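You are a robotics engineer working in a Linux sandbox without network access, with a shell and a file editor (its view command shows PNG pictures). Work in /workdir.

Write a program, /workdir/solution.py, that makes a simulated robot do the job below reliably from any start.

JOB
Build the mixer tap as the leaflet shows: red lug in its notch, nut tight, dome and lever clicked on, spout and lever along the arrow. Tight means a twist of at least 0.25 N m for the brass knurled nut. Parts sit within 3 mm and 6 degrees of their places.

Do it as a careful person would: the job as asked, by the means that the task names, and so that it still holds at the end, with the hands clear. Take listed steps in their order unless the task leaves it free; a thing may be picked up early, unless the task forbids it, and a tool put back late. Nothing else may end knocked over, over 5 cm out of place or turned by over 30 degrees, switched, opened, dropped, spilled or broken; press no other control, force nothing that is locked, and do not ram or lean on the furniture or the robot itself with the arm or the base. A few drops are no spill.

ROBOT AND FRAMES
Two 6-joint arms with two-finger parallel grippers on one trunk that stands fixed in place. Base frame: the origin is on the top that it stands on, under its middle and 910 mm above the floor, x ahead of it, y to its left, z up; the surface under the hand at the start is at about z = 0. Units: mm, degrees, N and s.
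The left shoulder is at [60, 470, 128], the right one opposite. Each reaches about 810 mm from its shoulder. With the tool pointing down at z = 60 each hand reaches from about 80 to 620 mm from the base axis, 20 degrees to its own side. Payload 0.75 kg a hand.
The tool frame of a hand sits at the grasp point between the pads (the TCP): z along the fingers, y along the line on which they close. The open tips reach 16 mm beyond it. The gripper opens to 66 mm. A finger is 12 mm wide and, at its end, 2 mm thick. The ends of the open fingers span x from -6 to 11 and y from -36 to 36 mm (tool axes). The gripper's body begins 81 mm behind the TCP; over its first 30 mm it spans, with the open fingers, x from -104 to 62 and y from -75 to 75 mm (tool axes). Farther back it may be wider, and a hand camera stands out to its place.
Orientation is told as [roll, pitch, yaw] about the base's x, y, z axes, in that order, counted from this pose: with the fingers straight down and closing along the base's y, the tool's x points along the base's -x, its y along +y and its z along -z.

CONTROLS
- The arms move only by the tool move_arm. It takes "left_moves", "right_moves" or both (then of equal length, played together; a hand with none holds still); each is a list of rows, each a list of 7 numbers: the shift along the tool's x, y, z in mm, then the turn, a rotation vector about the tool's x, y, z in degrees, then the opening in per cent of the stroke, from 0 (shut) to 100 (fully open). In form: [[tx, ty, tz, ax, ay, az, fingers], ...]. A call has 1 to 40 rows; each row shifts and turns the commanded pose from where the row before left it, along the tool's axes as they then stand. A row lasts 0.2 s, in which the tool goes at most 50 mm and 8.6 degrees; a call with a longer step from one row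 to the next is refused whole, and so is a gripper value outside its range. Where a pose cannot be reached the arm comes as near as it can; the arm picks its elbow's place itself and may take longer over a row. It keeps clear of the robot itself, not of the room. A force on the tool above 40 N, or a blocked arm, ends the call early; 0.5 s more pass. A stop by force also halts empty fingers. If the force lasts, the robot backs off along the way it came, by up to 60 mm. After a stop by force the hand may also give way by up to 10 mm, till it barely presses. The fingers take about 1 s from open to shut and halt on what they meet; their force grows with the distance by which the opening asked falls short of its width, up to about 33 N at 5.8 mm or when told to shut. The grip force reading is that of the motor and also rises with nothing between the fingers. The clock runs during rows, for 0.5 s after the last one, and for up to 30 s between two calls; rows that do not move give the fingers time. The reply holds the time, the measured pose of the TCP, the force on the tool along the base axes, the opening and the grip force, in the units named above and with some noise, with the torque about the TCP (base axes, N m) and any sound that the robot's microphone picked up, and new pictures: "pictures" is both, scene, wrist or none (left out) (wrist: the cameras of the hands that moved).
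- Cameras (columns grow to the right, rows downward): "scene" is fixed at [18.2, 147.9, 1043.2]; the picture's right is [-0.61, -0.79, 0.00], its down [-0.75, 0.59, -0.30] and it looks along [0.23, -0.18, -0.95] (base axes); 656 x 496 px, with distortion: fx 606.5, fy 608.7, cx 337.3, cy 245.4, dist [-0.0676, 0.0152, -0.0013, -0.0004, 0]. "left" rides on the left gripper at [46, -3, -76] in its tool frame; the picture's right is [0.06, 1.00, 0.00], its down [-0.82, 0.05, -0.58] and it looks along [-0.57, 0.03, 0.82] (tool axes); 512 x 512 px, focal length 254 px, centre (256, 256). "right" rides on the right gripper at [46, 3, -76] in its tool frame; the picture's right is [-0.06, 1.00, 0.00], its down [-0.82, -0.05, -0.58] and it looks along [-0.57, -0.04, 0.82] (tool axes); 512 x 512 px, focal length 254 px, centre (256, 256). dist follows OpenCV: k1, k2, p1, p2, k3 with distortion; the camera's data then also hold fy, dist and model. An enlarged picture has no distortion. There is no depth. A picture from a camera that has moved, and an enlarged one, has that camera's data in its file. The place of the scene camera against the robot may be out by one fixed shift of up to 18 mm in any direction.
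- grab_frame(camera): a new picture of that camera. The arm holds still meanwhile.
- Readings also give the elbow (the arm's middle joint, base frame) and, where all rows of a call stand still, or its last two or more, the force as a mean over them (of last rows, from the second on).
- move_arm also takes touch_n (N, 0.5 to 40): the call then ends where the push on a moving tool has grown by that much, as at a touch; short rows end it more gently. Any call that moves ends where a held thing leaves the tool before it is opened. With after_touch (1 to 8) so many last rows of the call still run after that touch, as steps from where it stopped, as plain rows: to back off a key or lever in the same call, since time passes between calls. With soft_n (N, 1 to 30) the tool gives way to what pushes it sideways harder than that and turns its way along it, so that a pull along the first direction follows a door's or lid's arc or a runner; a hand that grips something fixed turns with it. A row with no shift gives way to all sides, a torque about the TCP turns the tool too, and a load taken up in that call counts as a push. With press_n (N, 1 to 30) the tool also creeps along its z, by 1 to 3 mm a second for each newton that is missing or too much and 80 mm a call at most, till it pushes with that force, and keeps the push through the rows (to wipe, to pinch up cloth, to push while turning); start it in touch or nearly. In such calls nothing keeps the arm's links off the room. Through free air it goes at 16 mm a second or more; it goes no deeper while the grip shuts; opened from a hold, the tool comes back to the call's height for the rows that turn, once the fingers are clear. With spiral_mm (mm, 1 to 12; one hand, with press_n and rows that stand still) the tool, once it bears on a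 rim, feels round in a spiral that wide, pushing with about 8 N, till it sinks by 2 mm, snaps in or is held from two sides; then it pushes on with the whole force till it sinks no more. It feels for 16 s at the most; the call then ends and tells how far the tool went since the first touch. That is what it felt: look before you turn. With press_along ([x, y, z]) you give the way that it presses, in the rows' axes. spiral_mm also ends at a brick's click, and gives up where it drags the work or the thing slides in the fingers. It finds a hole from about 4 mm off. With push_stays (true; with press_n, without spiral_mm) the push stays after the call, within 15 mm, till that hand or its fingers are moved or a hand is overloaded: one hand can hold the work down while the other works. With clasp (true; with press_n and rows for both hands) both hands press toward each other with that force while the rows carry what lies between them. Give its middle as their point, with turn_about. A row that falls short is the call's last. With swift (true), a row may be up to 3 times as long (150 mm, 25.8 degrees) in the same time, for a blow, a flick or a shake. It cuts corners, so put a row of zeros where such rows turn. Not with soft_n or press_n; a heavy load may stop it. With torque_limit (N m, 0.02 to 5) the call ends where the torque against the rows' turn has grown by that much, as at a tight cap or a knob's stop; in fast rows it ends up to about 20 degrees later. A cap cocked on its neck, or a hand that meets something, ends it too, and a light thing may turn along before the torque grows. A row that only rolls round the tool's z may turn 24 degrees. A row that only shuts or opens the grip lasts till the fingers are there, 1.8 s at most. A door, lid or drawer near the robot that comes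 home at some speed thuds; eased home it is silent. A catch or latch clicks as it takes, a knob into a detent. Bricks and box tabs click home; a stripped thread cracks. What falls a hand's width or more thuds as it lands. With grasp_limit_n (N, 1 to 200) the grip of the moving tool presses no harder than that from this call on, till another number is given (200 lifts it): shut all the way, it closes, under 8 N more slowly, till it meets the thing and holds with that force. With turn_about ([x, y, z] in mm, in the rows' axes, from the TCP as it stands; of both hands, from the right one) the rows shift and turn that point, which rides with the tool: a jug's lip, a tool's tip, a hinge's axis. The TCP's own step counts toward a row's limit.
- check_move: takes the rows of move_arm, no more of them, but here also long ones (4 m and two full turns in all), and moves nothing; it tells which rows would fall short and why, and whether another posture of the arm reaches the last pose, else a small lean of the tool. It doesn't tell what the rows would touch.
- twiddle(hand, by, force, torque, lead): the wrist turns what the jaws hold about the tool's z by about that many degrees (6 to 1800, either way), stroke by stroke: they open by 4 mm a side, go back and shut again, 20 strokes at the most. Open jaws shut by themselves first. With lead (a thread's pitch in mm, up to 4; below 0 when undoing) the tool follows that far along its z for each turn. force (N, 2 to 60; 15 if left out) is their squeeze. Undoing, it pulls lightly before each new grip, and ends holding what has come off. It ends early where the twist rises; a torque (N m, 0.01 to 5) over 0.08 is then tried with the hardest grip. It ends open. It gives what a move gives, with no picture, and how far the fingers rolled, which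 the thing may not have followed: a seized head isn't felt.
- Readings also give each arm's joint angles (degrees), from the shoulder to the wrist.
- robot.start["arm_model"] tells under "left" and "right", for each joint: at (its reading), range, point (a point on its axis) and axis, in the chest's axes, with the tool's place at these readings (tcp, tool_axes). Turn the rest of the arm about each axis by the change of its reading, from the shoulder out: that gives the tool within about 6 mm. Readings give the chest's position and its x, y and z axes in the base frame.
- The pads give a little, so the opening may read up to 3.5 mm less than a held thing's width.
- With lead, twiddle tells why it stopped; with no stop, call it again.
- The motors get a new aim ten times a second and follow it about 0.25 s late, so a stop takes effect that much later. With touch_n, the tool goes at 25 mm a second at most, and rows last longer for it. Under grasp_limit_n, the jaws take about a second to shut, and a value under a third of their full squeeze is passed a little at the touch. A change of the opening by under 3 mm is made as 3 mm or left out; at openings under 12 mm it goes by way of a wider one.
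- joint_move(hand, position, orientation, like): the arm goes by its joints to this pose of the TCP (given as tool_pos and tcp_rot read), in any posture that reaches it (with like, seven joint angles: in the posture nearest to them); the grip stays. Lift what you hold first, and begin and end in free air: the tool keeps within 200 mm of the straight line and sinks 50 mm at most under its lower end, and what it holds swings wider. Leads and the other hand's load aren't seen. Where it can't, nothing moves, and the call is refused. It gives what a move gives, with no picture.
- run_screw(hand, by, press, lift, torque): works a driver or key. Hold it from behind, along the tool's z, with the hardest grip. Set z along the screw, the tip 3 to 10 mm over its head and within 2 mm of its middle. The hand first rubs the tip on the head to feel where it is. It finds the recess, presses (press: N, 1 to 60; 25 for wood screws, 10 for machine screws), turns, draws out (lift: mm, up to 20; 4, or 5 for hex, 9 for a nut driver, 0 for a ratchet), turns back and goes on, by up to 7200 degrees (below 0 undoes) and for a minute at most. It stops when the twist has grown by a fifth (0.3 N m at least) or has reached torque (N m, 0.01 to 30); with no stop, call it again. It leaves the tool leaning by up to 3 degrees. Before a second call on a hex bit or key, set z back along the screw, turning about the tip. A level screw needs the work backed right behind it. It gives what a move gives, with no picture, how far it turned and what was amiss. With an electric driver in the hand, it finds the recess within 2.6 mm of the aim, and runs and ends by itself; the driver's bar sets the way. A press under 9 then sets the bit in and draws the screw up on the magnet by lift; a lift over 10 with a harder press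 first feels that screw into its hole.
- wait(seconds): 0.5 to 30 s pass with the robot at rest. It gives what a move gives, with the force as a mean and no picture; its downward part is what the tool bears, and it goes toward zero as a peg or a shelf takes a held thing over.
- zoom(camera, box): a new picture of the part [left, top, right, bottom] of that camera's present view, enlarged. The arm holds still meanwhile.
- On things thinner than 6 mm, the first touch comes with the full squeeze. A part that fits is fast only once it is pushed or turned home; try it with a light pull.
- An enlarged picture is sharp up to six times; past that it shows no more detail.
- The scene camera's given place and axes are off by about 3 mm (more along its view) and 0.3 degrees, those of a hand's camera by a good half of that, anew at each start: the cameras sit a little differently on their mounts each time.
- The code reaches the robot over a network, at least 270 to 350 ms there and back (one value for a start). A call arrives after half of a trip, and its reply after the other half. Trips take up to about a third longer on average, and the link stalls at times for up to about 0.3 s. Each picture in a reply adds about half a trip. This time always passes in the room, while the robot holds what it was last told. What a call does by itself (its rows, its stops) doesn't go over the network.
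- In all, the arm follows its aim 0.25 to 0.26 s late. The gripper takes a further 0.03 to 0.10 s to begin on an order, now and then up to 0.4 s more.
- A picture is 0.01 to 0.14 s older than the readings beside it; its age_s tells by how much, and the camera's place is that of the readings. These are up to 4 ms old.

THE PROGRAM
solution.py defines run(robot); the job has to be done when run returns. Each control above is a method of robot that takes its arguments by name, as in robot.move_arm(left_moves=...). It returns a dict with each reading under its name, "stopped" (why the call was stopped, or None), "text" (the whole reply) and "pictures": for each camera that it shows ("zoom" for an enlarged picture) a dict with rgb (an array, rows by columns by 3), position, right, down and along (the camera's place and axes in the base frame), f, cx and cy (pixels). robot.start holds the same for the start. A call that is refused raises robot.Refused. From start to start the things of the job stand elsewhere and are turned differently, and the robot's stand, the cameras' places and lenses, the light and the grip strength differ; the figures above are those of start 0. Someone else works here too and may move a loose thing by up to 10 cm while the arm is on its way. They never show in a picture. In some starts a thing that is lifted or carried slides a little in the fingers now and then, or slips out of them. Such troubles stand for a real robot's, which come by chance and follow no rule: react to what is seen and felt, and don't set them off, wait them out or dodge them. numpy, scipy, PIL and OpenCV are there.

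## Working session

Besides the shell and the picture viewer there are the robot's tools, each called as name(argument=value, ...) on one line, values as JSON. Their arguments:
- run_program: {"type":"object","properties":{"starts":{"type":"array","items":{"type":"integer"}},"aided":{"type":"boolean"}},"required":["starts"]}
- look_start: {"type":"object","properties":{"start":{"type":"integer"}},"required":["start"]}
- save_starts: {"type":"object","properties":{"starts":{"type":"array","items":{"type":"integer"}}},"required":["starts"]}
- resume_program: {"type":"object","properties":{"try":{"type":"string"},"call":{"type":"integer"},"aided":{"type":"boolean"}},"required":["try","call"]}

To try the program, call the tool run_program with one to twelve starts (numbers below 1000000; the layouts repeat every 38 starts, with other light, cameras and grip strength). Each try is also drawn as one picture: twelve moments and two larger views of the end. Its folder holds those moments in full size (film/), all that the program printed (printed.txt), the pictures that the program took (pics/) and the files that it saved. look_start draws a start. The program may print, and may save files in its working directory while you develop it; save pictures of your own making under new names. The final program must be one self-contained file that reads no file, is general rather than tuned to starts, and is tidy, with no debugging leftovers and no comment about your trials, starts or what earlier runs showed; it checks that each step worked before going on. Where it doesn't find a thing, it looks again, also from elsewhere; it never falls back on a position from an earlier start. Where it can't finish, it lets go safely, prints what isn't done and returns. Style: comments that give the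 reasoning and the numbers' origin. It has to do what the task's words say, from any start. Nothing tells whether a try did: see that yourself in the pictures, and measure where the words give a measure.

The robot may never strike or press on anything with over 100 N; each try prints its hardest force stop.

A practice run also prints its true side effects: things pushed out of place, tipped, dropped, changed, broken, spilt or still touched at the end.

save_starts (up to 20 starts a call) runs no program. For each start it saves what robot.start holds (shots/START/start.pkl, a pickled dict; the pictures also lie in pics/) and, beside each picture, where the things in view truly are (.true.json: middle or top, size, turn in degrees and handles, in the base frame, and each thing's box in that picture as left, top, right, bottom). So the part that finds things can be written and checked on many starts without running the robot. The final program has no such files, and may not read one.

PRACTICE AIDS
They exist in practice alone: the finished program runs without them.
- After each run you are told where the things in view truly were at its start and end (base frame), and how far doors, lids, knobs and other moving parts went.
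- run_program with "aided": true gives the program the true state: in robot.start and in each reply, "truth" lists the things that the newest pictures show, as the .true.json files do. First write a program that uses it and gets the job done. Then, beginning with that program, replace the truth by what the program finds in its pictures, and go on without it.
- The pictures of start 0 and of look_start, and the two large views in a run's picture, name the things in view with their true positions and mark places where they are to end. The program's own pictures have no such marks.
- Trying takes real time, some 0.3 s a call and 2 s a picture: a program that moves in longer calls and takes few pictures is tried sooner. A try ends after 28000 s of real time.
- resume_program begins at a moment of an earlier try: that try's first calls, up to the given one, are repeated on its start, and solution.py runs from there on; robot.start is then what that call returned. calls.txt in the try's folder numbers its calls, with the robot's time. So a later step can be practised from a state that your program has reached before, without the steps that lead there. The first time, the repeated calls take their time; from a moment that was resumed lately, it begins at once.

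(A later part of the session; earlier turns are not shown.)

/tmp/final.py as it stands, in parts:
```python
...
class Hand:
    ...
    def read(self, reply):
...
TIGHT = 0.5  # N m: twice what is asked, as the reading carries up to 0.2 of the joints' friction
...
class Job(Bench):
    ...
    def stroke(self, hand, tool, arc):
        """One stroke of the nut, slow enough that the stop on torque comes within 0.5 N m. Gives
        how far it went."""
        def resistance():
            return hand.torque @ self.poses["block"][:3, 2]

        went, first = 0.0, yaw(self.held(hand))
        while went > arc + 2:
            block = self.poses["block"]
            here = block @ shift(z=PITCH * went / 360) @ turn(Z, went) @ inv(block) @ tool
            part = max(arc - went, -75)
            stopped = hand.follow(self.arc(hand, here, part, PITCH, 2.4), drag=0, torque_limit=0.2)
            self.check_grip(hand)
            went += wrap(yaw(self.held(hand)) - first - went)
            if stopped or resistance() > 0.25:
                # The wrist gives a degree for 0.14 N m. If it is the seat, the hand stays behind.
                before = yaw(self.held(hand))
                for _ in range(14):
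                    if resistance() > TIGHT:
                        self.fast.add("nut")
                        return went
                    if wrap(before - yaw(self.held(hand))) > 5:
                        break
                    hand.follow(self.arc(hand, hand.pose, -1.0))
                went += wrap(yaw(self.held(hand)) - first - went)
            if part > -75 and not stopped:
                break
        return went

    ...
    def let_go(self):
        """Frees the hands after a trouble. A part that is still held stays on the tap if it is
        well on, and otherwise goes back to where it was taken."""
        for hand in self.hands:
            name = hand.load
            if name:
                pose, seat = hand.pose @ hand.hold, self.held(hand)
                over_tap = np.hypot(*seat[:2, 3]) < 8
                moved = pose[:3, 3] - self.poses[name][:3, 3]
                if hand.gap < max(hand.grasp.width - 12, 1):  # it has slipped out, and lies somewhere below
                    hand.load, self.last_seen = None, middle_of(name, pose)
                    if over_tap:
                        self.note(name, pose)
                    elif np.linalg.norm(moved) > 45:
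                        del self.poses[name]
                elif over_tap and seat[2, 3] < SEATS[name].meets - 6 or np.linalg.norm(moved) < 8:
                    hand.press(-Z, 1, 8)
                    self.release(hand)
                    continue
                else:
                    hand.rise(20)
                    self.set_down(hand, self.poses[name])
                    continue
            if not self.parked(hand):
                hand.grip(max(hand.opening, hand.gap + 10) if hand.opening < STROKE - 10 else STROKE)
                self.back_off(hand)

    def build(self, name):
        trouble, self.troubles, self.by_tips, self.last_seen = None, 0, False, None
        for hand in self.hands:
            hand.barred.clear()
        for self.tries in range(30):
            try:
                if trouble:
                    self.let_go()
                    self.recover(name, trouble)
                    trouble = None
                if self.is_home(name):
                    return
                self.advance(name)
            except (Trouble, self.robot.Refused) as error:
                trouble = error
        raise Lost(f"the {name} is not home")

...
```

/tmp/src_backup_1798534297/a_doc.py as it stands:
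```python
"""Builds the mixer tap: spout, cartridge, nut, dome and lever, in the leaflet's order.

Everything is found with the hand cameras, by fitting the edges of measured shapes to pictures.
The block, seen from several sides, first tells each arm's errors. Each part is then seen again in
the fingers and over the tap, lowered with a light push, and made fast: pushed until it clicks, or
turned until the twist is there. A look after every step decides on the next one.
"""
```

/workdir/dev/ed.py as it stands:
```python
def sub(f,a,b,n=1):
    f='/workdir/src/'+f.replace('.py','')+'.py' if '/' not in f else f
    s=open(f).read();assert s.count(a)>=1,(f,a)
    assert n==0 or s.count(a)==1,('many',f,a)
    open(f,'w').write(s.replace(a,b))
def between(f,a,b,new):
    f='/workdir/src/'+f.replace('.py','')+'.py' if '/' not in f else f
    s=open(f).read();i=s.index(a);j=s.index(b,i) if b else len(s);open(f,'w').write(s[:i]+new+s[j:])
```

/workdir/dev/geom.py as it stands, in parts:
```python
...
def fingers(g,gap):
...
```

View /workdir/runs/038_start1003/film.png

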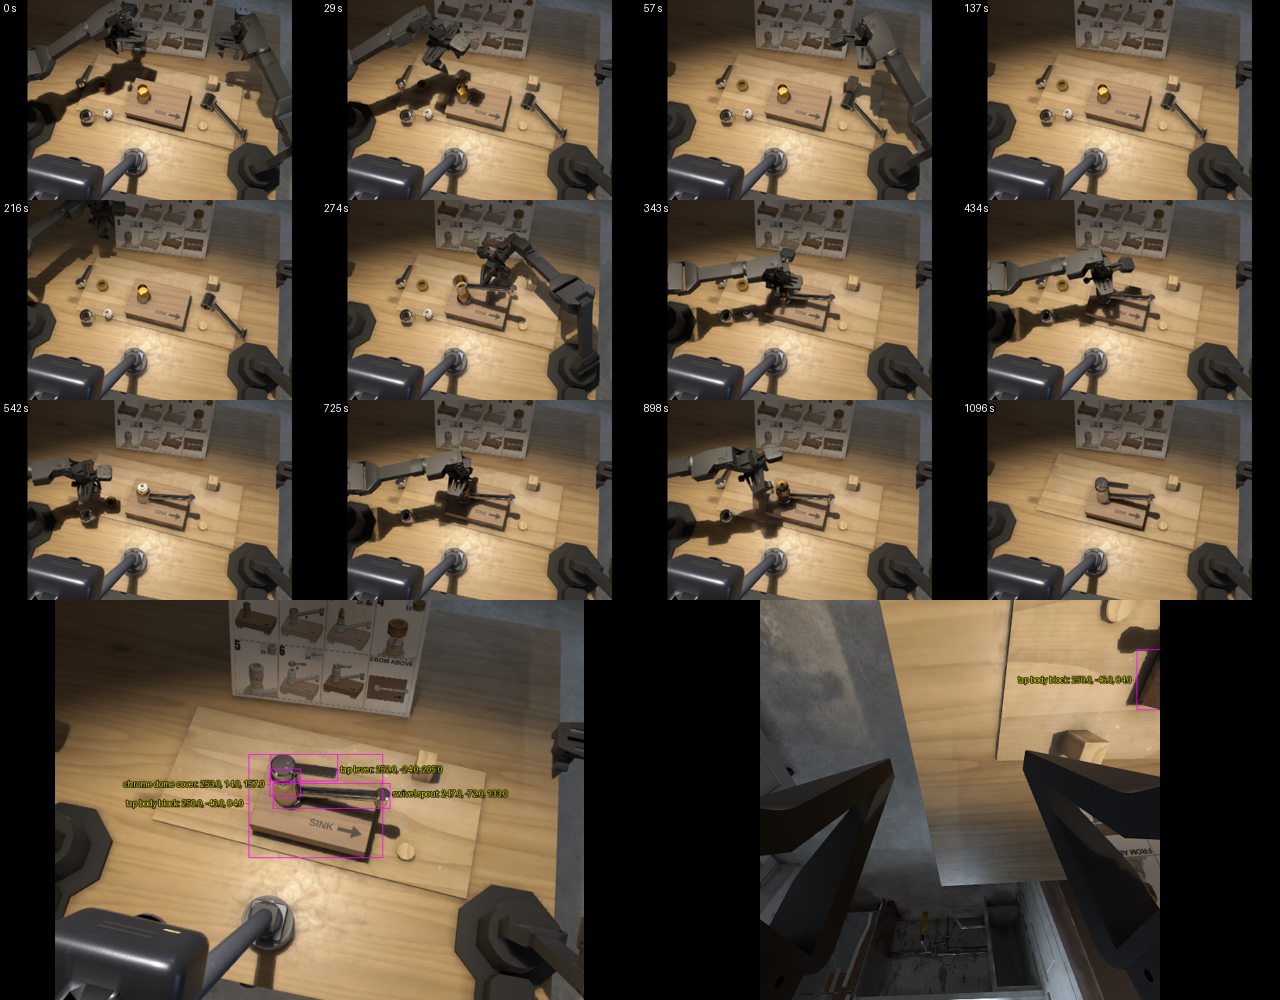

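```bash
cd /workdir; ls runs/038_start1003; cat runs/038_start1003/printed.txt; head -c 600 runs/038_start1003/calls.txt; echo; grep -n -i "stop\|heard\|slip\|left the" runs/038_start1003/calls.txt | cut -c1-220 | head -30
```

```text
calls.txt
film
film.png
pics
printed.txt
solution.py
The tap is built.
1 4.9 s move_arm
2 7.8 s move_arm
3 11.9 s move_arm
4 12.2 s grab_frame
5 14.9 s move_arm
6 15.2 s grab_frame
7 18.1 s move_arm
8 18.5 s grab_frame
9 21.1 s move_arm
10 21.5 s grab_frame
11 23.9 s move_arm
12 24.3 s grab_frame
13 28.6 s move_arm
14 29.0 s grab_frame
15 31.7 s move_arm
16 32.1 s grab_frame
17 35.1 s move_arm
18 35.5 s grab_frame
19 40.3 s move_arm
20 40.7 s grab_frame
21 50.4 s move_arm
22 54.5 s move_arm
23 54.8 s grab_frame
24 57.5 s move_arm
25 57.9 s grab_frame
26 60.7 s move_arm
27 61.1 s grab_frame
28 63.8 s move_arm
29 64.1 s grab_frame
30 66.5 s move_arm
31 66.9 s grab_
```

```bash
cd /workdir; grep -n "DBG" src/k_job.py | cut -c1-170 | sed -n 1,60p; grep -n -A3 "class Missing" src/d_arm.py
```

```text
39:        log('  press', newtons, options, untwist(self.held(hand)), txt(hand))  #DBG
55:        log(' refit', name, fit.score, round(fit.seen), fits.index(fit), untwist(inv(pose) @ fit.pose)); keep('refit ' + name, view, [(name, fit.pose)])  #DBG
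77:        log(' block', fit.score, round(fit.seen), wider, 'top moved', carry(inv(block) @ fit.pose, [0, 0, 93]) - [0, 0, 93], rotvec(inv(block) @ fit.pose))  #DBG
78:        [keep('block', view, [('block', fit.pose)] + [(n, fit.pose @ s) for n, s in self.seated.items() if n != but]) for view in views]  #DBG
106:            log('  red', red, yaw(inv(fit.pose) @ start))  #DBG
109:        log('check', name, fit.score, fit.parts, untwist(inv(self.poses["block"]) @ fit.pose)); [keep('check ' + name, view, [(name, fit.pose)]) for view in views]  #
128:        log('check heading', fit.score, fit.parts, untwist(inv(self.poses["block"]) @ fit.pose)); [keep('check spout', view, [('spout', fit.pose)]) for view in views]
178:        log(' shut', name, txt(hand))  #DBG
360:        log(' above', untwist(self.held(hand)), txt(hand))  #DBG
367:            log(' hang', untwist(self.held(hand)), txt(hand))  #DBG
431:            log('  click', newtons, untwist(self.held(hand)), txt(hand))  #DBG
501:            log(' stroke', round(went), round(turned), untwist(self.held(hand)), txt(hand))  #DBG
529:            log('  turned', round(went, 1), stopped, resistance(), untwist(self.held(hand))[:3], txt(hand))  #DBG
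540:                    log('   step', round(wrap(yaw(self.held(hand)) - first), 2), resistance(), txt(hand))  #DBG
633:                    log('TROUBLE', repr(trouble))  #DBG
641:                log(traceback.format_exc(limit=-3))  #DBG
658:            log('=====', name, self.hands[0].reply['time_s'], self.hands[1].reply['time_s'])  #DBG
668:        log(traceback.format_exc())  #DBG
95:class Missing(Trouble):
96-    """The thing of this name is not where it should be."""
97-
98-
```

```bash
cd /workdir; cat > /tmp/edit3.py <<'EOF'
exec(open('/workdir/dev/ed.py').read())
sub('d_arm', '''    """The thing of this name is not where it should be."""
''', '''    """The thing of this name is not where it should be."""

    def __str__(self):
        return f"the {self.args[0]} is not where it should be"
''')
sub('k_job', '''                    if resistance() > TIGHT:
''', '''                    if resistance() > TIGHT:
                        print(f"The nut is tight at {resistance():.2f} N m.")
''')
sub('k_job', '''it has slipped out, and lies somewhere below
''', '''it lies somewhere below
                    print(f"The {name} is not in the fingers.")
''')
sub('k_job', '''                trouble = error
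''', '''                print(f"Trying again: {error}.")
                trouble = error
''')
EOF
python3 /tmp/edit3.py; python3 dev/final.py /workdir/solution.py; diff dev/final_v1.py solution.py; python3 -c "import solution" && echo imports ok; cp solution.py dev/final_v2.py
```

```text
2217 lines; long: []
unused: ['_']
  local unused in hides {'eye'}
undefined: set()
539a540,542
>     def __str__(self):
>         return f"the {self.args[0]} is not where it should be"
> 
2075a2079
>                         print(f"The nut is tight at {resistance():.2f} N m.")
2148c2152,2153
<                 if hand.gap < max(hand.grasp.width - 12, 1):  # it has slipped out, and lies somewhere below
---
>                 if hand.gap < max(hand.grasp.width - 12, 1):  # it lies somewhere below
>                     print(f"The {name} is not in the fingers.")
2179a2185
>                 print(f"Trying again: {error}.")
imports ok
```

```bash
cd /workdir; sed -i 's/1):  # it lies somewhere below/1):  # it has slipped out, and lies somewhere below/' src/k_job.py; python3 dev/final.py /workdir/solution.py; cp solution.py dev/final_v2.py; md5sum solution.py
```

```text
2217 lines; long: []
unused: ['_']
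  local unused in hides {'eye'}
undefined: set()
c281f097ba29a1d59c83cd4e3d0f51be  solution.py
```

run_program(starts=[1006,1007,1008,1009,1010,1011], aided=false)

```text
start 1006: the program ran to its end; ended at 989 s after 358 calls; force stops 0; side effects: none; picture: runs/039_start1006/film.png
truly, at the start (base frame, mm): tap body block middle [208.0, -57.0, 84.0], turned -139.0 degrees; tap cartridge middle [143.0, 357.0, 33.0], turned 178.0 degrees; swivel spout middle [260.0, -262.0, 30.0], turned 88.0 degrees; brass knurled nut middle [265.0, 335.0, 20.0], turned 74.0 degrees; chrome dome cover middle [296.0, 171.0, 36.0], turned -97.0 degrees; tap lever middle [427.0, 308.0, 15.0], turned -28.0 degrees; tap parts board middle [266.0, -22.0, 40.0], turned -97.0 degrees; tap leaflet middle [599.0, -57.0, 133.0], turned -92.0 degrees
truly, at the end (base frame, mm): tap body block middle [209.0, -55.0, 84.0], turned -138.0 degrees; tap cartridge middle [253.0, -14.0, 164.0], turned -139.0 degrees; swivel spout middle [191.0, -73.0, 133.0], turned -138.0 degrees; brass knurled nut middle [254.0, -15.0, 161.0], turned -81.0 degrees; chrome dome cover middle [254.0, -15.0, 157.0], turned -104.0 degrees; tap lever middle [226.0, -41.0, 205.0], turned -138.0 degrees
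Trying again: the robot keeps its arm from going there.
Trying again: the robot keeps its arm from going there.
Trying again: the robot keeps its arm from going there.
The nut is tight at 0.55 N m.
The tap is built.

start 1007: the program ran to its end; ended at 1011 s after 379 calls; force stops 0; side effects: none; picture: runs/039_start1007/film.png
truly, at the start (base frame, mm): tap body block middle [209.0, 8.0, 84.0], turned 99.0 degrees; tap cartridge middle [166.0, 293.0, 42.0], turned -89.0 degrees; swivel spout middle [301.0, -172.0, 67.0], turned 1.0 degrees; brass knurled nut middle [206.0, 375.0, 21.0], turned 10.0 degrees; chrome dome cover middle [210.0, 206.0, 36.0], turned -9.0 degrees; tap lever middle [440.0, 338.0, 28.0], turned -32.0 degrees; tap parts board middle [293.0, 28.0, 40.0], turned -89.0 degrees; tap leaflet middle [592.0, -66.0, 133.0], turned -80.0 degrees
truly, at the end (base frame, mm): tap body block middle [211.0, 7.0, 84.0], turned 100.0 degrees; tap cartridge middle [223.0, -51.0, 164.0], turned 100.0 degrees; swivel spout middle [206.0, 33.0, 133.0], turned 100.0 degrees; brass knurled nut middle [221.0, -52.0, 161.0], turned -175.0 degrees; chrome dome cover middle [221.0, -52.0, 157.0], turned -20.0 degrees; tap lever middle [215.0, -14.0, 205.0], turned 99.0 degrees
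The nut is tight at 0.57 N m.
The tap is built.

start 1008: the program ran to its end; ended at 917 s after 338 calls; force stops 0; side effects: none; picture: runs/039_start1008/film.png
truly, at the start (base frame, mm): tap body block middle [244.0, -78.0, 84.0], turned -25.0 degrees; tap cartridge middle [142.0, 128.0, 42.0], turned 135.0 degrees; swivel spout middle [290.0, -338.0, 25.0], turned -50.0 degrees; brass knurled nut middle [274.0, 362.0, 14.0], turned 69.0 degrees; chrome dome cover middle [280.0, 152.0, 36.0], turned -92.0 degrees; tap lever middle [391.0, 364.0, 19.0], turned 173.0 degrees; tap parts board middle [268.0, -43.0, 40.0], turned -92.0 degrees; tap leaflet middle [584.0, -124.0, 133.0], turned -84.0 degrees
truly, at the end (base frame, mm): tap body block middle [242.0, -78.0, 84.0], turned -25.0 degrees; tap cartridge middle [187.0, -55.0, 164.0], turned -24.0 degrees; swivel spout middle [265.0, -89.0, 133.0], turned -25.0 degrees; brass knurled nut middle [187.0, -53.0, 161.0], turned -139.0 degrees; chrome dome cover middle [187.0, -53.0, 157.0], turned -103.0 degrees; tap lever middle [222.0, -69.0, 205.0], turned -25.0 degrees
Trying again: the nut is not where it should be.
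The nut is tight at 0.54 N m.
The tap is built.

start 1009: the program ran to its end; ended at 859 s after 318 calls; force stops 0; side effects: none; picture: runs/039_start1009/film.png
truly, at the start (base frame, mm): tap body block middle [246.0, -13.0, 84.0], turned -89.0 degrees; tap cartridge middle [188.0, 145.0, 42.0], turned -91.0 degrees; swivel spout middle [326.0, -229.0, 30.0], turned 89.0 degrees; brass knurled nut middle [220.0, 347.0, 19.0], turned 98.0 degrees; chrome dome cover middle [142.0, 261.0, 36.0], turned -180.0 degrees; tap lever middle [384.0, 366.0, 12.0], turned 127.0 degrees; tap parts board middle [286.0, -13.0, 40.0], turned -89.0 degrees; tap leaflet middle [594.0, -21.0, 133.0], turned -81.0 degrees
truly, at the end (base frame, mm): tap body block middle [252.0, -18.0, 84.0], turned -92.0 degrees; tap cartridge middle [253.0, 42.0, 164.0], turned -93.0 degrees; swivel spout middle [249.0, -44.0, 133.0], turned -93.0 degrees; brass knurled nut middle [254.0, 42.0, 161.0], turned 81.0 degrees; chrome dome cover middle [254.0, 42.0, 157.0], turned -167.0 degrees; tap lever middle [253.0, 3.0, 205.0], turned -92.0 degrees
The nut is tight at 0.51 N m.
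The tap is built.

start 1010: the program ran to its end; ended at 1019 s after 388 calls; force stops 0; side effects: none; picture: runs/039_start1010/film.png
truly, at the start (base frame, mm): tap body block middle [190.0, 35.0, 84.0], turned 8.0 degrees; tap cartridge middle [84.0, 210.0, 18.0], turned 84.0 degrees; swivel spout middle [209.0, -270.0, 25.0], turned 101.0 degrees; brass knurled nut middle [356.0, 352.0, 19.0], turned 0.0 degrees; chrome dome cover middle [289.0, 195.0, 36.0], turned -98.0 degrees; tap lever middle [228.0, 328.0, 28.0], turned 48.0 degrees; tap parts board middle [256.0, 3.0, 40.0], turned -98.0 degrees; tap leaflet middle [609.0, 24.0, 133.0], turned -102.0 degrees
truly, at the end (base frame, mm): tap body block middle [184.0, 39.0, 84.0], turned 4.0 degrees; tap cartridge middle [124.0, 34.0, 164.0], turned 4.0 degrees; swivel spout middle [209.0, 42.0, 133.0], turned 5.0 degrees; chrome dome cover middle [124.0, 35.0, 157.0], turned -162.0 degrees; tap lever middle [162.0, 37.0, 205.0], turned 3.0 degrees
Trying again: the cartridge is not where it should be.
Trying again: stopped in row 5 (left hand): the held thing left the tool; the commanded pose is now the measured one.
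The cartridge is not in the fingers.
The nut is tight at 0.61 N m.
The tap is built.

start 1011: the program ran to its end; ended at 984 s after 386 calls; force stops 0; side effects: none; picture: runs/039_start1011/film.png
truly, at the start (base frame, mm): tap body block middle [292.0, -2.0, 84.0], turned -176.0 degrees; tap cartridge middle [167.0, 163.0, 42.0], turned -90.0 degrees; swivel spout middle [296.0, -246.0, 30.0], turned 74.0 degrees; brass knurled nut middle [288.0, 287.0, 23.0], turned 59.0 degrees; chrome dome cover middle [251.0, 153.0, 36.0], turned 126.0 degrees; tap lever middle [393.0, 213.0, 28.0], turned -93.0 degrees; tap parts board middle [308.0, 2.0, 40.0], turned -90.0 degrees; tap leaflet middle [596.0, 54.0, 133.0], turned -96.0 degrees
truly, at the end (base frame, mm): tap body block middle [293.0, -12.0, 84.0], turned 180.0 degrees; swivel spout middle [267.0, -13.0, 133.0], turned -179.0 degrees; chrome dome cover middle [353.0, -12.0, 157.0], turned 80.0 degrees; tap lever middle [314.0, -12.0, 205.0], turned 179.0 degrees
Trying again: stopped in row 5 (right hand): the held thing left the tool; the commanded pose is now the measured one.
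The spout is not in the fingers.
Trying again: the spout is not where it should be.
The nut is tight at 0.54 N m.
Trying again: stopped in row 6 (left hand): the held thing left the tool; the commanded pose is now the measured one.
The lever is not in the fingers.
The tap is built.
```

run_program(starts=[1012,1013,1014,1015,1016,1017], aided=false)

```text
start 1012: the program ran to its end; ended at 981 s after 381 calls; force stops 1, the hardest at 40 N; side effects: none; picture: runs/040_start1012/film.png
truly, at the start (base frame, mm): tap body block middle [284.0, -35.0, 84.0], turned -81.0 degrees; tap cartridge middle [136.0, 67.0, 33.0], turned -81.0 degrees; swivel spout middle [345.0, -298.0, 29.0], turned 100.0 degrees; brass knurled nut middle [209.0, 280.0, 23.0], turned -94.0 degrees; chrome dome cover middle [230.0, 160.0, 36.0], turned -97.0 degrees; tap lever middle [393.0, 352.0, 19.0], turned -43.0 degrees; tap parts board middle [308.0, -41.0, 40.0], turned -89.0 degrees; tap leaflet middle [601.0, -69.0, 133.0], turned -97.0 degrees
truly, at the end (base frame, mm): tap body block middle [288.0, -38.0, 84.0], turned -82.0 degrees; tap cartridge middle [278.0, 21.0, 164.0], turned -82.0 degrees; swivel spout middle [290.0, -64.0, 133.0], turned -82.0 degrees; brass knurled nut middle [279.0, 21.0, 161.0], turned -63.0 degrees; chrome dome cover middle [279.0, 21.0, 157.0], turned -104.0 degrees; tap lever middle [284.0, -16.0, 205.0], turned -82.0 degrees
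The nut is tight at 0.55 N m.
The tap is built.

start 1013: the program ran to its end; ended at 1126 s after 435 calls; force stops 0; side effects: none; picture: runs/040_start1013/film.png
truly, at the start (base frame, mm): tap body block middle [188.0, 14.0, 80.0], turned -174.0 degrees; tap cartridge middle [138.0, 263.0, 42.0], turned 115.0 degrees; swivel spout middle [293.0, -228.0, 67.0], turned 2.0 degrees; brass knurled nut middle [210.0, 328.0, 19.0], turned -11.0 degrees; chrome dome cover middle [250.0, -134.0, 36.0], turned -56.0 degrees; tap lever middle [349.0, 336.0, 15.0], turned 166.0 degrees; tap parts board middle [279.0, -28.0, 40.0], turned -88.0 degrees; tap leaflet middle [577.0, -6.0, 133.0], turned -90.0 degrees
truly, at the end (base frame, mm): tap body block middle [198.0, 15.0, 80.0], turned -174.0 degrees; tap cartridge middle [254.0, 21.0, 163.0], turned -174.0 degrees; swivel spout middle [170.0, 12.0, 128.0], turned -175.0 degrees; brass knurled nut middle [254.0, 20.0, 160.0], turned -6.0 degrees; chrome dome cover middle [254.0, 20.0, 156.0], turned 113.0 degrees; tap lever middle [214.0, 16.0, 202.0], turned -174.0 degrees
Trying again: stopped in row 5 (left hand): the held thing left the tool; the commanded pose is now the measured one.
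The cartridge is not in the fingers.
Trying again: the cartridge is not where it should be.
Trying again: stopped in row 11 (left hand): the held thing left the tool; the commanded pose is now the measured one.
The nut is not in the fingers.
The nut is tight at 0.50 N m.
Trying again: stopped in row 7 (right hand): the held thing left the tool; the commanded pose is now the measured one.
The dome is not in the fingers.
The tap is built.

start 1014: the program ran to its end; ended at 1004 s after 369 calls; force stops 0; side effects: none; picture: runs/040_start1014/film.png
truly, at the start (base frame, mm): tap body block middle [252.0, -44.0, 84.0], turned -14.0 degrees; tap cartridge middle [163.0, 171.0, 42.0], turned 17.0 degrees; swivel spout middle [264.0, -287.0, 30.0], turned 19.0 degrees; brass knurled nut middle [306.0, 272.0, 23.0], turned -22.0 degrees; chrome dome cover middle [273.0, 187.0, 36.0], turned -67.0 degrees; tap lever middle [426.0, 208.0, 28.0], turned -82.0 degrees; tap parts board middle [290.0, -13.0, 40.0], turned -91.0 degrees; tap leaflet middle [591.0, 25.0, 133.0], turned -84.0 degrees
truly, at the end (base frame, mm): tap body block middle [252.0, -39.0, 84.0], turned -15.0 degrees; tap cartridge middle [194.0, -25.0, 164.0], turned -15.0 degrees; swivel spout middle [277.0, -46.0, 133.0], turned -15.0 degrees; brass knurled nut middle [194.0, -23.0, 161.0], turned 0.0 degrees; chrome dome cover middle [194.0, -23.0, 157.0], turned -83.0 degrees; tap lever middle [231.0, -33.0, 205.0], turned -16.0 degrees
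The nut is tight at 0.52 N m.
The tap is built.

start 1015: the program ran to its end; ended at 1118 s after 427 calls; force stops 0; side effects: none; picture: runs/040_start1015/film.png
truly, at the start (base frame, mm): tap body block middle [234.0, -72.0, 84.0], turned -177.0 degrees; tap cartridge middle [89.0, 291.0, 18.0], turned 90.0 degrees; swivel spout middle [282.0, -315.0, 25.0], turned 118.0 degrees; brass knurled nut middle [255.0, 333.0, 19.0], turned -143.0 degrees; chrome dome cover middle [181.0, 177.0, 36.0], turned 173.0 degrees; tap lever middle [340.0, 240.0, 28.0], turned 9.0 degrees; tap parts board middle [265.0, -26.0, 40.0], turned -94.0 degrees; tap leaflet middle [599.0, -95.0, 133.0], turned -87.0 degrees
truly, at the end (base frame, mm): tap body block middle [238.0, -58.0, 84.0], turned -172.0 degrees; swivel spout middle [212.0, -61.0, 133.0], turned -172.0 degrees; chrome dome cover middle [297.0, -50.0, 157.0], turned 162.0 degrees; tap lever middle [260.0, -56.0, 205.0], turned -171.0 degrees
Trying again: the robot keeps its arm from going there.
Trying again: the robot keeps its arm from going there.
Trying again: the robot keeps its arm from going there.
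Trying again: the robot keeps its arm from going there.
Trying again: the robot keeps its arm from going there.
Trying again: the robot keeps its arm from going there.
The nut is tight at 0.53 N m.
The tap is built.

start 1016: the program ran to its end; ended at 984 s after 362 calls; force stops 0; side effects: none; picture: runs/040_start1016/film.png
truly, at the start (base frame, mm): tap body block middle [284.0, -44.0, 84.0], turned 132.0 degrees; tap cartridge middle [102.0, 210.0, 18.0], turned 81.0 degrees; swivel spout middle [294.0, -244.0, 67.0], turned -2.0 degrees; brass knurled nut middle [274.0, 223.0, 23.0], turned -13.0 degrees; chrome dome cover middle [310.0, 150.0, 36.0], turned -92.0 degrees; tap lever middle [372.0, 316.0, 28.0], turned 78.0 degrees; tap parts board middle [297.0, -44.0, 40.0], turned -92.0 degrees; tap leaflet middle [617.0, -45.0, 133.0], turned -87.0 degrees
truly, at the end (base frame, mm): tap body block middle [289.0, -41.0, 84.0], turned 133.0 degrees; swivel spout middle [270.0, -24.0, 133.0], turned 135.0 degrees; chrome dome cover middle [330.0, -85.0, 157.0], turned -21.0 degrees; tap lever middle [303.0, -58.0, 205.0], turned 135.0 degrees
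The nut is tight at 0.54 N m.
The tap is built.

start 1017: the program ran to its end; ended at 1146 s after 401 calls; force stops 0; side effects: none; picture: runs/040_start1017/film.png
truly, at the start (base frame, mm): tap body block middle [295.0, -18.0, 84.0], turned 139.0 degrees; tap cartridge middle [460.0, 385.0, 18.0], turned -8.0 degrees; swivel spout middle [317.0, -294.0, 35.0], turned 161.0 degrees; brass knurled nut middle [219.0, 248.0, 23.0], turned 114.0 degrees; chrome dome cover middle [339.0, 181.0, 36.0], turned -5.0 degrees; tap lever middle [335.0, 293.0, 28.0], turned -79.0 degrees; tap parts board middle [304.0, -17.0, 40.0], turned -91.0 degrees; tap leaflet middle [612.0, -17.0, 133.0], turned -94.0 degrees
truly, at the end (base frame, mm): tap body block middle [299.0, -16.0, 84.0], turned 139.0 degrees; swivel spout middle [279.0, 0.0, 133.0], turned 140.0 degrees; chrome dome cover middle [345.0, -55.0, 157.0], turned 118.0 degrees; tap lever middle [315.0, -30.0, 205.0], turned 139.0 degrees
The nut is tight at 0.51 N m.
The tap is built.
```

View /workdir/runs/040_start1015/film.png

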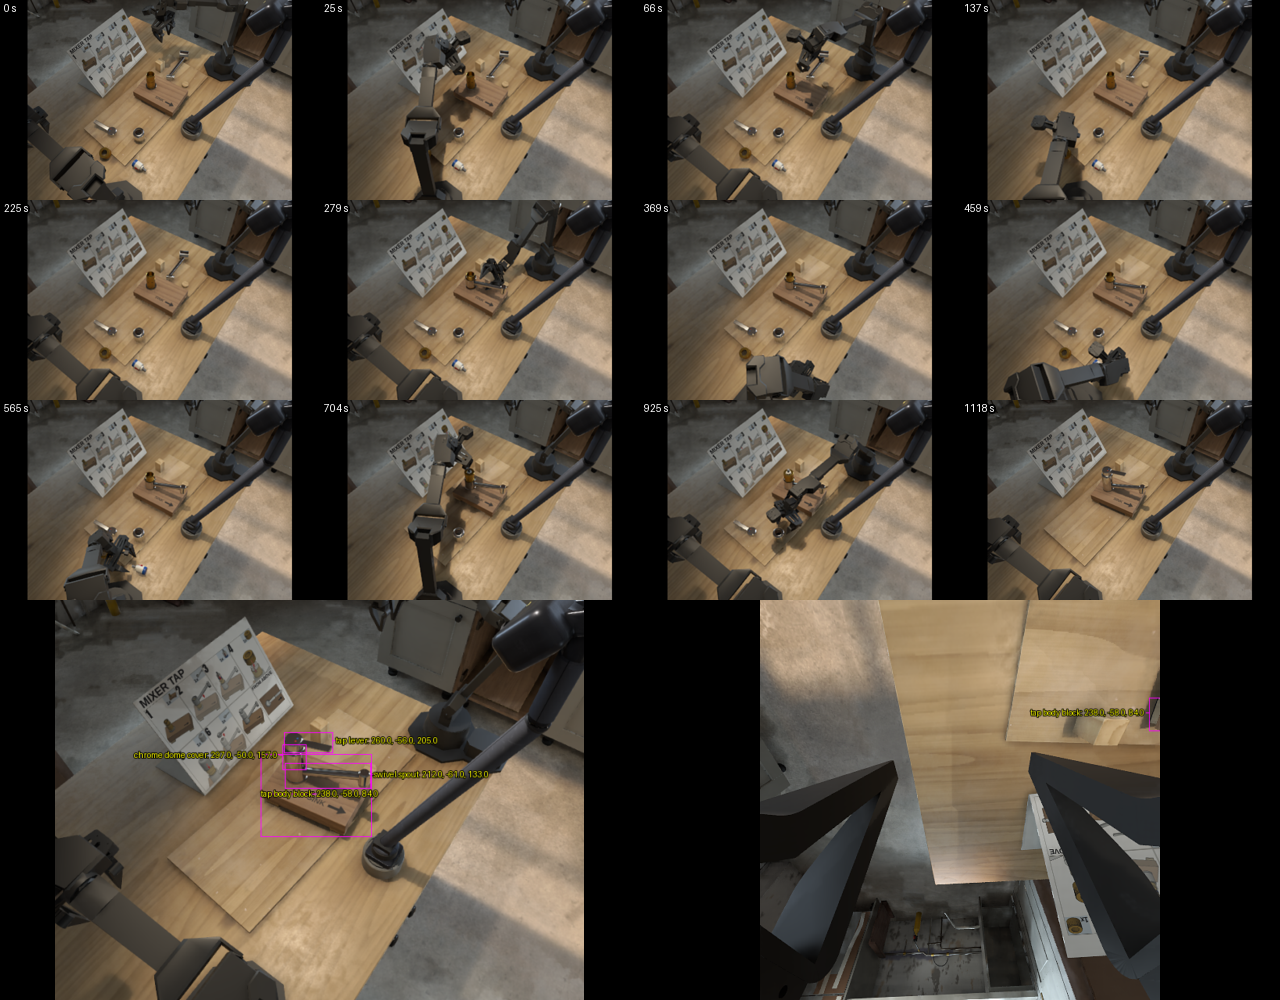

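```bash
cd /workdir; grep -l "keeps its arm" runs/*/printed.txt | head -40; cat dev/hooks.py | head -70; cat dev/build.sh; cat dev/sum.sh; cat dev/lg.sh
```

```text
runs/039_start1006/printed.txt
runs/040_start1015/printed.txt
import pickle,os,time,traceback
np.set_printoptions(precision=2,suppress=True,linewidth=190)
LOG=open('log.txt','w')
def log(*a): print(*[round(float(x),2) if isinstance(x,(float,np.floating)) else x for x in a],file=LOG,flush=True)
NAMES={'tap body block':'block','tap cartridge':'cartridge','swivel spout':'spout','brass knurled nut':'nut','chrome dome cover':'dome','tap lever':'lever','tap leaflet':'leaflet','tap parts board':'board'}
def truth(r): return {NAMES.get(t['name'],t['name']):t for t in r.get('truth',[])}
def tab(view): return {'rgb':view.rgb,'f':view.f,'cx':view.centre[0],'cy':view.centre[1],'pose':view.pose,'free':np.packbits(view.free)}
PICS=open('pics.pkl','wb')
def keep(tag,v,items): pickle.dump((tag,tab(v),[(n,p) for n,p in items]),PICS);PICS.flush()
def extra(r): return [l for l in r['text'].split('\n') if l and not any(l.startswith(k) for k in('time_s','stops so','stopped in','left_','right_','chest','left joints','right joints'))]
def txt(h):
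    r=h.reply
    return f"t={r['time_s']} gap={h.gap} F={h.force.round(1)} T={h.torque}"
def heard(h):
    if h.reply['stopped'] or extra(h.reply): log('    !!',txt(h),h.reply['stopped'],extra(h.reply))
def guess(name,t):
    c=np.array(t['centre']);P=frame(c)@turn(Z,t['yaw'])
    if name=='block': return [frame((*c[:2],BLOCK_TOP))@turn(Z,t['yaw'])@shift(-60)]
    if name=='leaflet': return [frame((*c[:2],0))@turn(Z,t['yaw']+90)@shift(-96.5)]
    off={'cartridge':(0,1.5,-33),'nut':(0,0,-14),'dome':(0,0,-27),'lever':(-38,0,-19),'spout':(-86,0,-58)}[name]
    if t['tilt']>60: return [P@turn(X,a)@shift(*off) for a in(90,-90)]
    return [P@shift(*off)]
def dump(V,B):
    pickle.dump(([dict(tab(v),tag='survey',hand=v.hand.name,q=v.q,raw=v.pose) for v in V],B,{}),open('survey2.pkl','wb'))
#!/bin/bash
# usage: build.sh [extra files] -> solution.py (development build, with hooks)
cd /workdir; (for f in src/[a-y]_*.py dev/hooks.py "$@"; do cat $f; echo; done) > solution.py; python3 -m py_compile solution.py
#!/bin/bash
# sum.sh STARTS : only what was unusual in each run
for s in "$@"; do echo -n "#$s: "; W=110 /workdir/dev/lg.sh $s '===== spout' | grep -E '^TROUBLE|^inspect|^nudge|aside|^check' | awk '/^check/{ok=($3>=0.36); n[$2]++; if(ok) next} {print} END{printf "checks"; for(k in n) printf " %s:%d",substr(k,1,3),n[k]; print ""}' | sed -E "s/\[\(0[^]]*\)\]//; s/[(),'\"]//g; s/cartridge/car/; s/inspect/I/; s/choose/C/; s/tilt /t/; s/yaw /y/; s/ mid//; s/lean //; s/\. / /g; s/TROUBLE (Trouble)?/T:/; s/stopped in row [0-9]+ //; s/the held thing left the tool.*/SLIP/" | tr '\n' '|'; echo; done
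#!/bin/bash
# lg.sh START [from-pattern] : condensed log of last run
d=$(ls -d /workdir/runs/*_start$1 | tail -1)
sed -n "/${2:-.}/,\$p" $d/log.txt | grep -v -E '^  turned|^   step|^  File|^    [a-z^~]|^Traceback|^$|^ +\^' | sed -E 's/np.float64\(([^)]*)\)/\1/g; s/ +/ /g; s/; the commanded pose is now the measured one//' | cut -c1-${W:-170}
```

```bash
cd /workdir; for f in $(grep -l "keeps its arm" runs/*/log.txt); do echo "$f $(grep -c "^TROUBLE.*keeps its arm" $f)"; done; f=$(grep -l "keeps its arm" runs/*/log.txt | tail -1); grep -h -o "out of reach.\{0,260\}" runs/03*/log.txt | sed -E 's/[0-9.]+/N/g' | cut -c1-200 | sort | uniq -c | sort -rn | head -12
```

```text
runs/024_start1/log.txt 1
runs/027_start56/log.txt 1
runs/030_start65/log.txt 4
runs/035_start94/log.txt 2
runs/037_start103/log.txt 5
     13 out of reach, approached as far as the arm can: row N (row N: the arm would meet the robot's body; short by N mm and N degrees)"]
      2 out of reach')
      2 out of reach")
      2 out of reach
      1 out of reach, approached as far as the arm can: row N (row N: the arm can't take that pose from this posture; short by N mm and N degrees)"]
      1 out of reach, approached as far as the arm can: row N (row N: joint N at its end (N is at the shoulder); short by N mm and N degrees)']
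```

```bash
cd /workdir; W=260 dev/lg.sh 103 '===== cartridge' | sed -n '1,/===== nut/p' | grep -v '^ *press' | head -70; grep -n "DBG" src/d_arm.py src/j_bench.py src/h_grasp.py | cut -c1-230
```

```text
===== cartridge 233.8 361.1
choose cartridge 10.44 ('left', 35.2, 'lean', 32, 'way', 3.5)
 refit cartridge 0.73 352 0 [-1.16 0.15 1.36 -0.37 0.22 -0.29]
 !! t=377.2 gap=57.0 F=[ 0.2 -0.6 2.4] T=[ 0. -0.07 0.06] None ["left hand out of reach, approached as far as the arm can: row 3 (row 3: the arm would meet the robot's body; short by 3.0 mm and 0.0 degrees)"]
 ~~~~~~~~~^^^^^^^^^^^^^^^^^^^^^^^^^^^^^^^^^^^^^^^^^^^^^^
 ~~~~~~~~~~~^^^^^^^^^^^^^^^^^^^^^^^^^^^^^^^^^^^^^^^^^^^^^^^^^
<run_path>.Trouble: the robot keeps its arm from going there
TROUBLE Trouble('the robot keeps its arm from going there')
 recognise cartridge [(0.75, 89), (0.75, 89), (0.75, 89), (0.75, 89), (0.75, 89), (0.74, 89), (0.74, 89), (0.74, 89), (0.29, 66)]
 red 0.71
inspect cartridge 0.75 0.74 810 mid [ 93. 290. 17.] tilt 90 yaw 90
choose cartridge 10.61 ('left', 35.2, 'lean', 45, 'way', 3.3)
 refit cartridge 0.63 425 0 [-0.07 1.16 1.86 0.72 -0.99 -0.1 ]
 !! t=407.1 gap=57.0 F=[-0.7 -1.2 2.2] T=[ 0.05 -0.09 0.08] None ["left hand out of reach, approached as far as the arm can: row 4 (row 4: the arm would meet the robot's body; short by 6.0 mm and 0.0 degrees)"]
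 ~~~~~~~~~^^^^^^^^^^^^^^^^^^^^^^^^^^^^^^^^^^^^^^^^^^^^^^
 ~~~~~~~~~~~^^^^^^^^^^^^^^^^^^^^^^^^^^^^^^^^^^^^^^^^^^^^^^^^^
<run_path>.Trouble: the robot keeps its arm from going there
TROUBLE Trouble('the robot keeps its arm from going there')
 recognise cartridge [(0.72, 89), (0.72, 89), (0.72, 89), (0.72, 88), (0.72, 88), (0.71, 89), (0.71, 89), (0.71, 89), (0.7, 88)]
 red 0.69
inspect cartridge 0.71 0.74 829 mid [ 93. 290. 17.] tilt 89 yaw 91
choose cartridge 13.29 ('left', 35.2, 'lean', 55, 'way', 3.3)
choose cartridge aside 6.69 ('left', 35.2, 'lean', 60, 'way', 0)
 refit cartridge 0.63 400 0 [-0.41 0.35 1.12 -0.19 0.25 0.45]
 !! t=435.8 gap=57.0 F=[-0.3 -1.5 1.4] T=[ 0.08 -0.01 0.06] None ["left hand out of reach, approached as far as the arm can: row 4 (row 4: the arm would meet the robot's body; short by 7.0 mm and 0.0 degrees)"]
 ~~~~~~~~~^^^^^^^^^^^^^^^^^^^^^^^^^^^^^^^^^^^^^^^^^^^^^^
 ~~~~~~~~~~~^^^^^^^^^^^^^^^^^^^^^^^^^^^^^^^^^^^^^^^^^^^^^^^^^
<run_path>.Trouble: the robot keeps its arm from going there
TROUBLE Trouble('the robot keeps its arm from going there')
 recognise cartridge [(0.61, 88), (0.6, 88), (0.6, 88), (0.6, 89), (0.6, 89), (0.6, 89), (0.6, 88), (0.6, 89), (0.25, 51)]
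 red 0.64
inspect cartridge 0.61 0.6 786 mid [ 93. 290. 19.] tilt 89 yaw 91
choose cartridge 13.23 ('left', 35.2, 'lean', 55, 'way', 3.3)
choose cartridge aside 7.73 ('left', 35.2, 'lean', 60, 'way', 0)
 refit cartridge 0.66 426 0 [ 0.41 0.94 1.09 -0.15 -0.17 -0.12]
 !! t=461.7 gap=57.0 F=[-1.1 -0.5 1.1] T=[ 0.1 -0.07 0.08] None ["left hand out of reach, approached as far as the arm can: row 4 (row 4: the arm would meet the robot's body; short by 4.0 mm and 0.0 degrees)"]
 ~~~~~~~~~^^^^^^^^^^^^^^^^^^^^^^^^^^^^^^^^^^^^^^^^^^^^^^
 ~~~~~~~~~~~^^^^^^^^^^^^^^^^^^^^^^^^^^^^^^^^^^^^^^^^^^^^^^^^^
<run_path>.Trouble: the robot keeps its arm from going there
TROUBLE Trouble('the robot keeps its arm from going there')
 recognise cartridge [(0.68, 89), (0.68, 90), (0.68, 89), (0.68, 89), (0.68, 90), (0.67, 89), (0.67, 89), (0.67, 89), (0.6, 85)]
 red 0.44
inspect cartridge 0.65 0.67 836 mid [ 93. 290. 18.] tilt 90 yaw 91
choose cartridge 17.46 ('left', 35.2, 'lean', 78, 'way', 3.2)
choose cartridge aside 10.43 ('left', 35.2, 'lean', 90, 'way', 9.6)
 refit cartridge 0.52 414 0 [-0.44 -0.54 0.02 -0.27 0.46 0.48]
 shut cartridge t=487.9 gap=34.8 F=[0. 0.1 5.3] T=[ 0.04 0. -0.02]
 refit cartridge 0.54 292 0 [ 0.28 1.54 0.32 0.4 -0.91 -0.09]
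 recognise cartridge [(0.62, 90), (0.62, 90), (0.62, 90), (0.62, 90), (0.62, 90), (0.61, 90), (0.61, 90), (0.61, 90), (0.61, 90)]
 red 0.66
inspect cartridge 0.62 0.6 750 mid [ 91. 296. 19.] tilt 90 yaw -75
choose cartridge 8.02 ('left', 35.2, 'lean', 45, 'way', 0)
 refit cartridge 0.64 396 0 [ 0.11 1.4 0.1 0. -0.31 -0.24]
 !! t=544.7 gap=57.0 F=[ 0.6 -0.9 2.1] T=[ 0.04 0.09 -0.11] None ["left hand out of reach, approached as far as the arm can: row 4 (row 4: the arm would meet the robot's body; short by 7.0 mm and 0.0 degrees)"]
 ~~~~~~~~~^^^^^^^^^^^^^^^^^^^^^^^^^^^^^^^^^^^^^^^^^^^^^^
 ~~~~~~~~~~~^^^^^^^^^^^^^^^^^^^^^^^^^^^^^^^^^^^^^^^^^^^^^^^^^
<run_path>.Trouble: the robot keeps its arm from going there
TROUBLE Trouble('the robot keeps its arm from going there')
 recognise cartridge [(0.68, 88), (0.68, 90), (0.68, 89), (0.67, 88), (0.67, 89), (0.67, 89), (0.67, 89), (0.67, 89), (0.67, 88)]
 red 0.53
inspect cartridge 0.6 0.65 852 mid [ 92. 297. 19.] tilt 89 yaw -75
choose cartridge 11.81 ('left', 35.2, 'lean', 65, 'way', 0)
 refit cartridge 0.58 417 0 [ 0.1 1.71 -0.57 -0.21 0.44 0.95]
 !! t=573.0 gap=57.0 F=[0.9 0.5 1.8] T=[ 0.05 0.04 -0.05] None ["left hand out of reach, approached as far as the arm can: row 1 (row 1: the arm would meet the robot's body; short by 4.0 mm and 1.0 degrees)"]
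 shut cartridge t=582.6 gap=33.3 F=[0.4 0.2 1.2] T=[0. 0. 0.02]
 refit cartridge 0.54 353 1 [-1.61 1.3 -0.33 1.07 -0.46 -7.68]
 refit cartridge 0.63 342 0 [-0.12 0.02 -0.38 -1.05 0.36 0.04]
 block 0.45 413 1 top moved [ 1.13 -0.35 -0.78] [-0.22 0.36 -0.72]
 above [-1.25 -0.33 97.28 0.06 0.15 -0.01] t=608.1 gap=33.3 F=[ 0.3 -1.5 -1.3] T=[ 0. -0.07 0.07]
 block 0.5 2098 1 top moved [-0. -0.2 1.11] [0.6 0.26 0.56]
src/d_arm.py:166:            heard(self)  #DBG
src/j_bench.py:113:        log('spot block', best[0], best[1] is not None and untwist(best[1]))  #DBG
src/j_bench.py:147:            log(' block', fit.score, untwist(inv(block) @ fit.pose))  #DBG
src/j_bench.py:169:        log('calibrated', untwist(block), misses, self.hands[0].zero, self.hands[1].zero)  #DBG
src/j_bench.py:173:        dump(views, block)  #DBG
src/j_bench.py:192:            log('post', [(round(f.merit, 2), f.pose[:3, 3].round()) for f in posts[:3]])  #DBG
src/j_bench.py:223:        log('inspect', name, fit.merit, fit.score, round(fit.seen), 'mid', middle_of(name, fit.pose).round(), 'tilt', round(tilt(fit.pose)), 'yaw', round(yaw(fit.pose)))  #DBG
src/j_bench.py:224:        [keep('insp ' + name, view, [(name, fit.pose)]) for view in views]  #DBG
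src/h_grasp.py:148:    log('choose', name, 'aside' * aside, best[0], best[1] and (best[1][0].name, best[1][1].width, 'lean', round(angle_between(best[1][1].tool[:3, 2], -Z)), 'way', round(best[1][2].cost, 1)))  #DBG
src/h_grasp.py:189:    log('nudge', name, best[0], best[1] and (best[1][0].name, 'lean', round(angle_between(best[1][1][:3, 2], -Z)), (best[1][2] - best[1][1])[:2, 3]))  #DBG
src/h_grasp.py:214:    log('stroke', name, round(degrees), best[0], best[1] and (best[1][0].name, 'lean', angle_between(best[1][1].tool[:3, 2], -Z).round(), 'arc', round(best[1][2])))  #DBG
```

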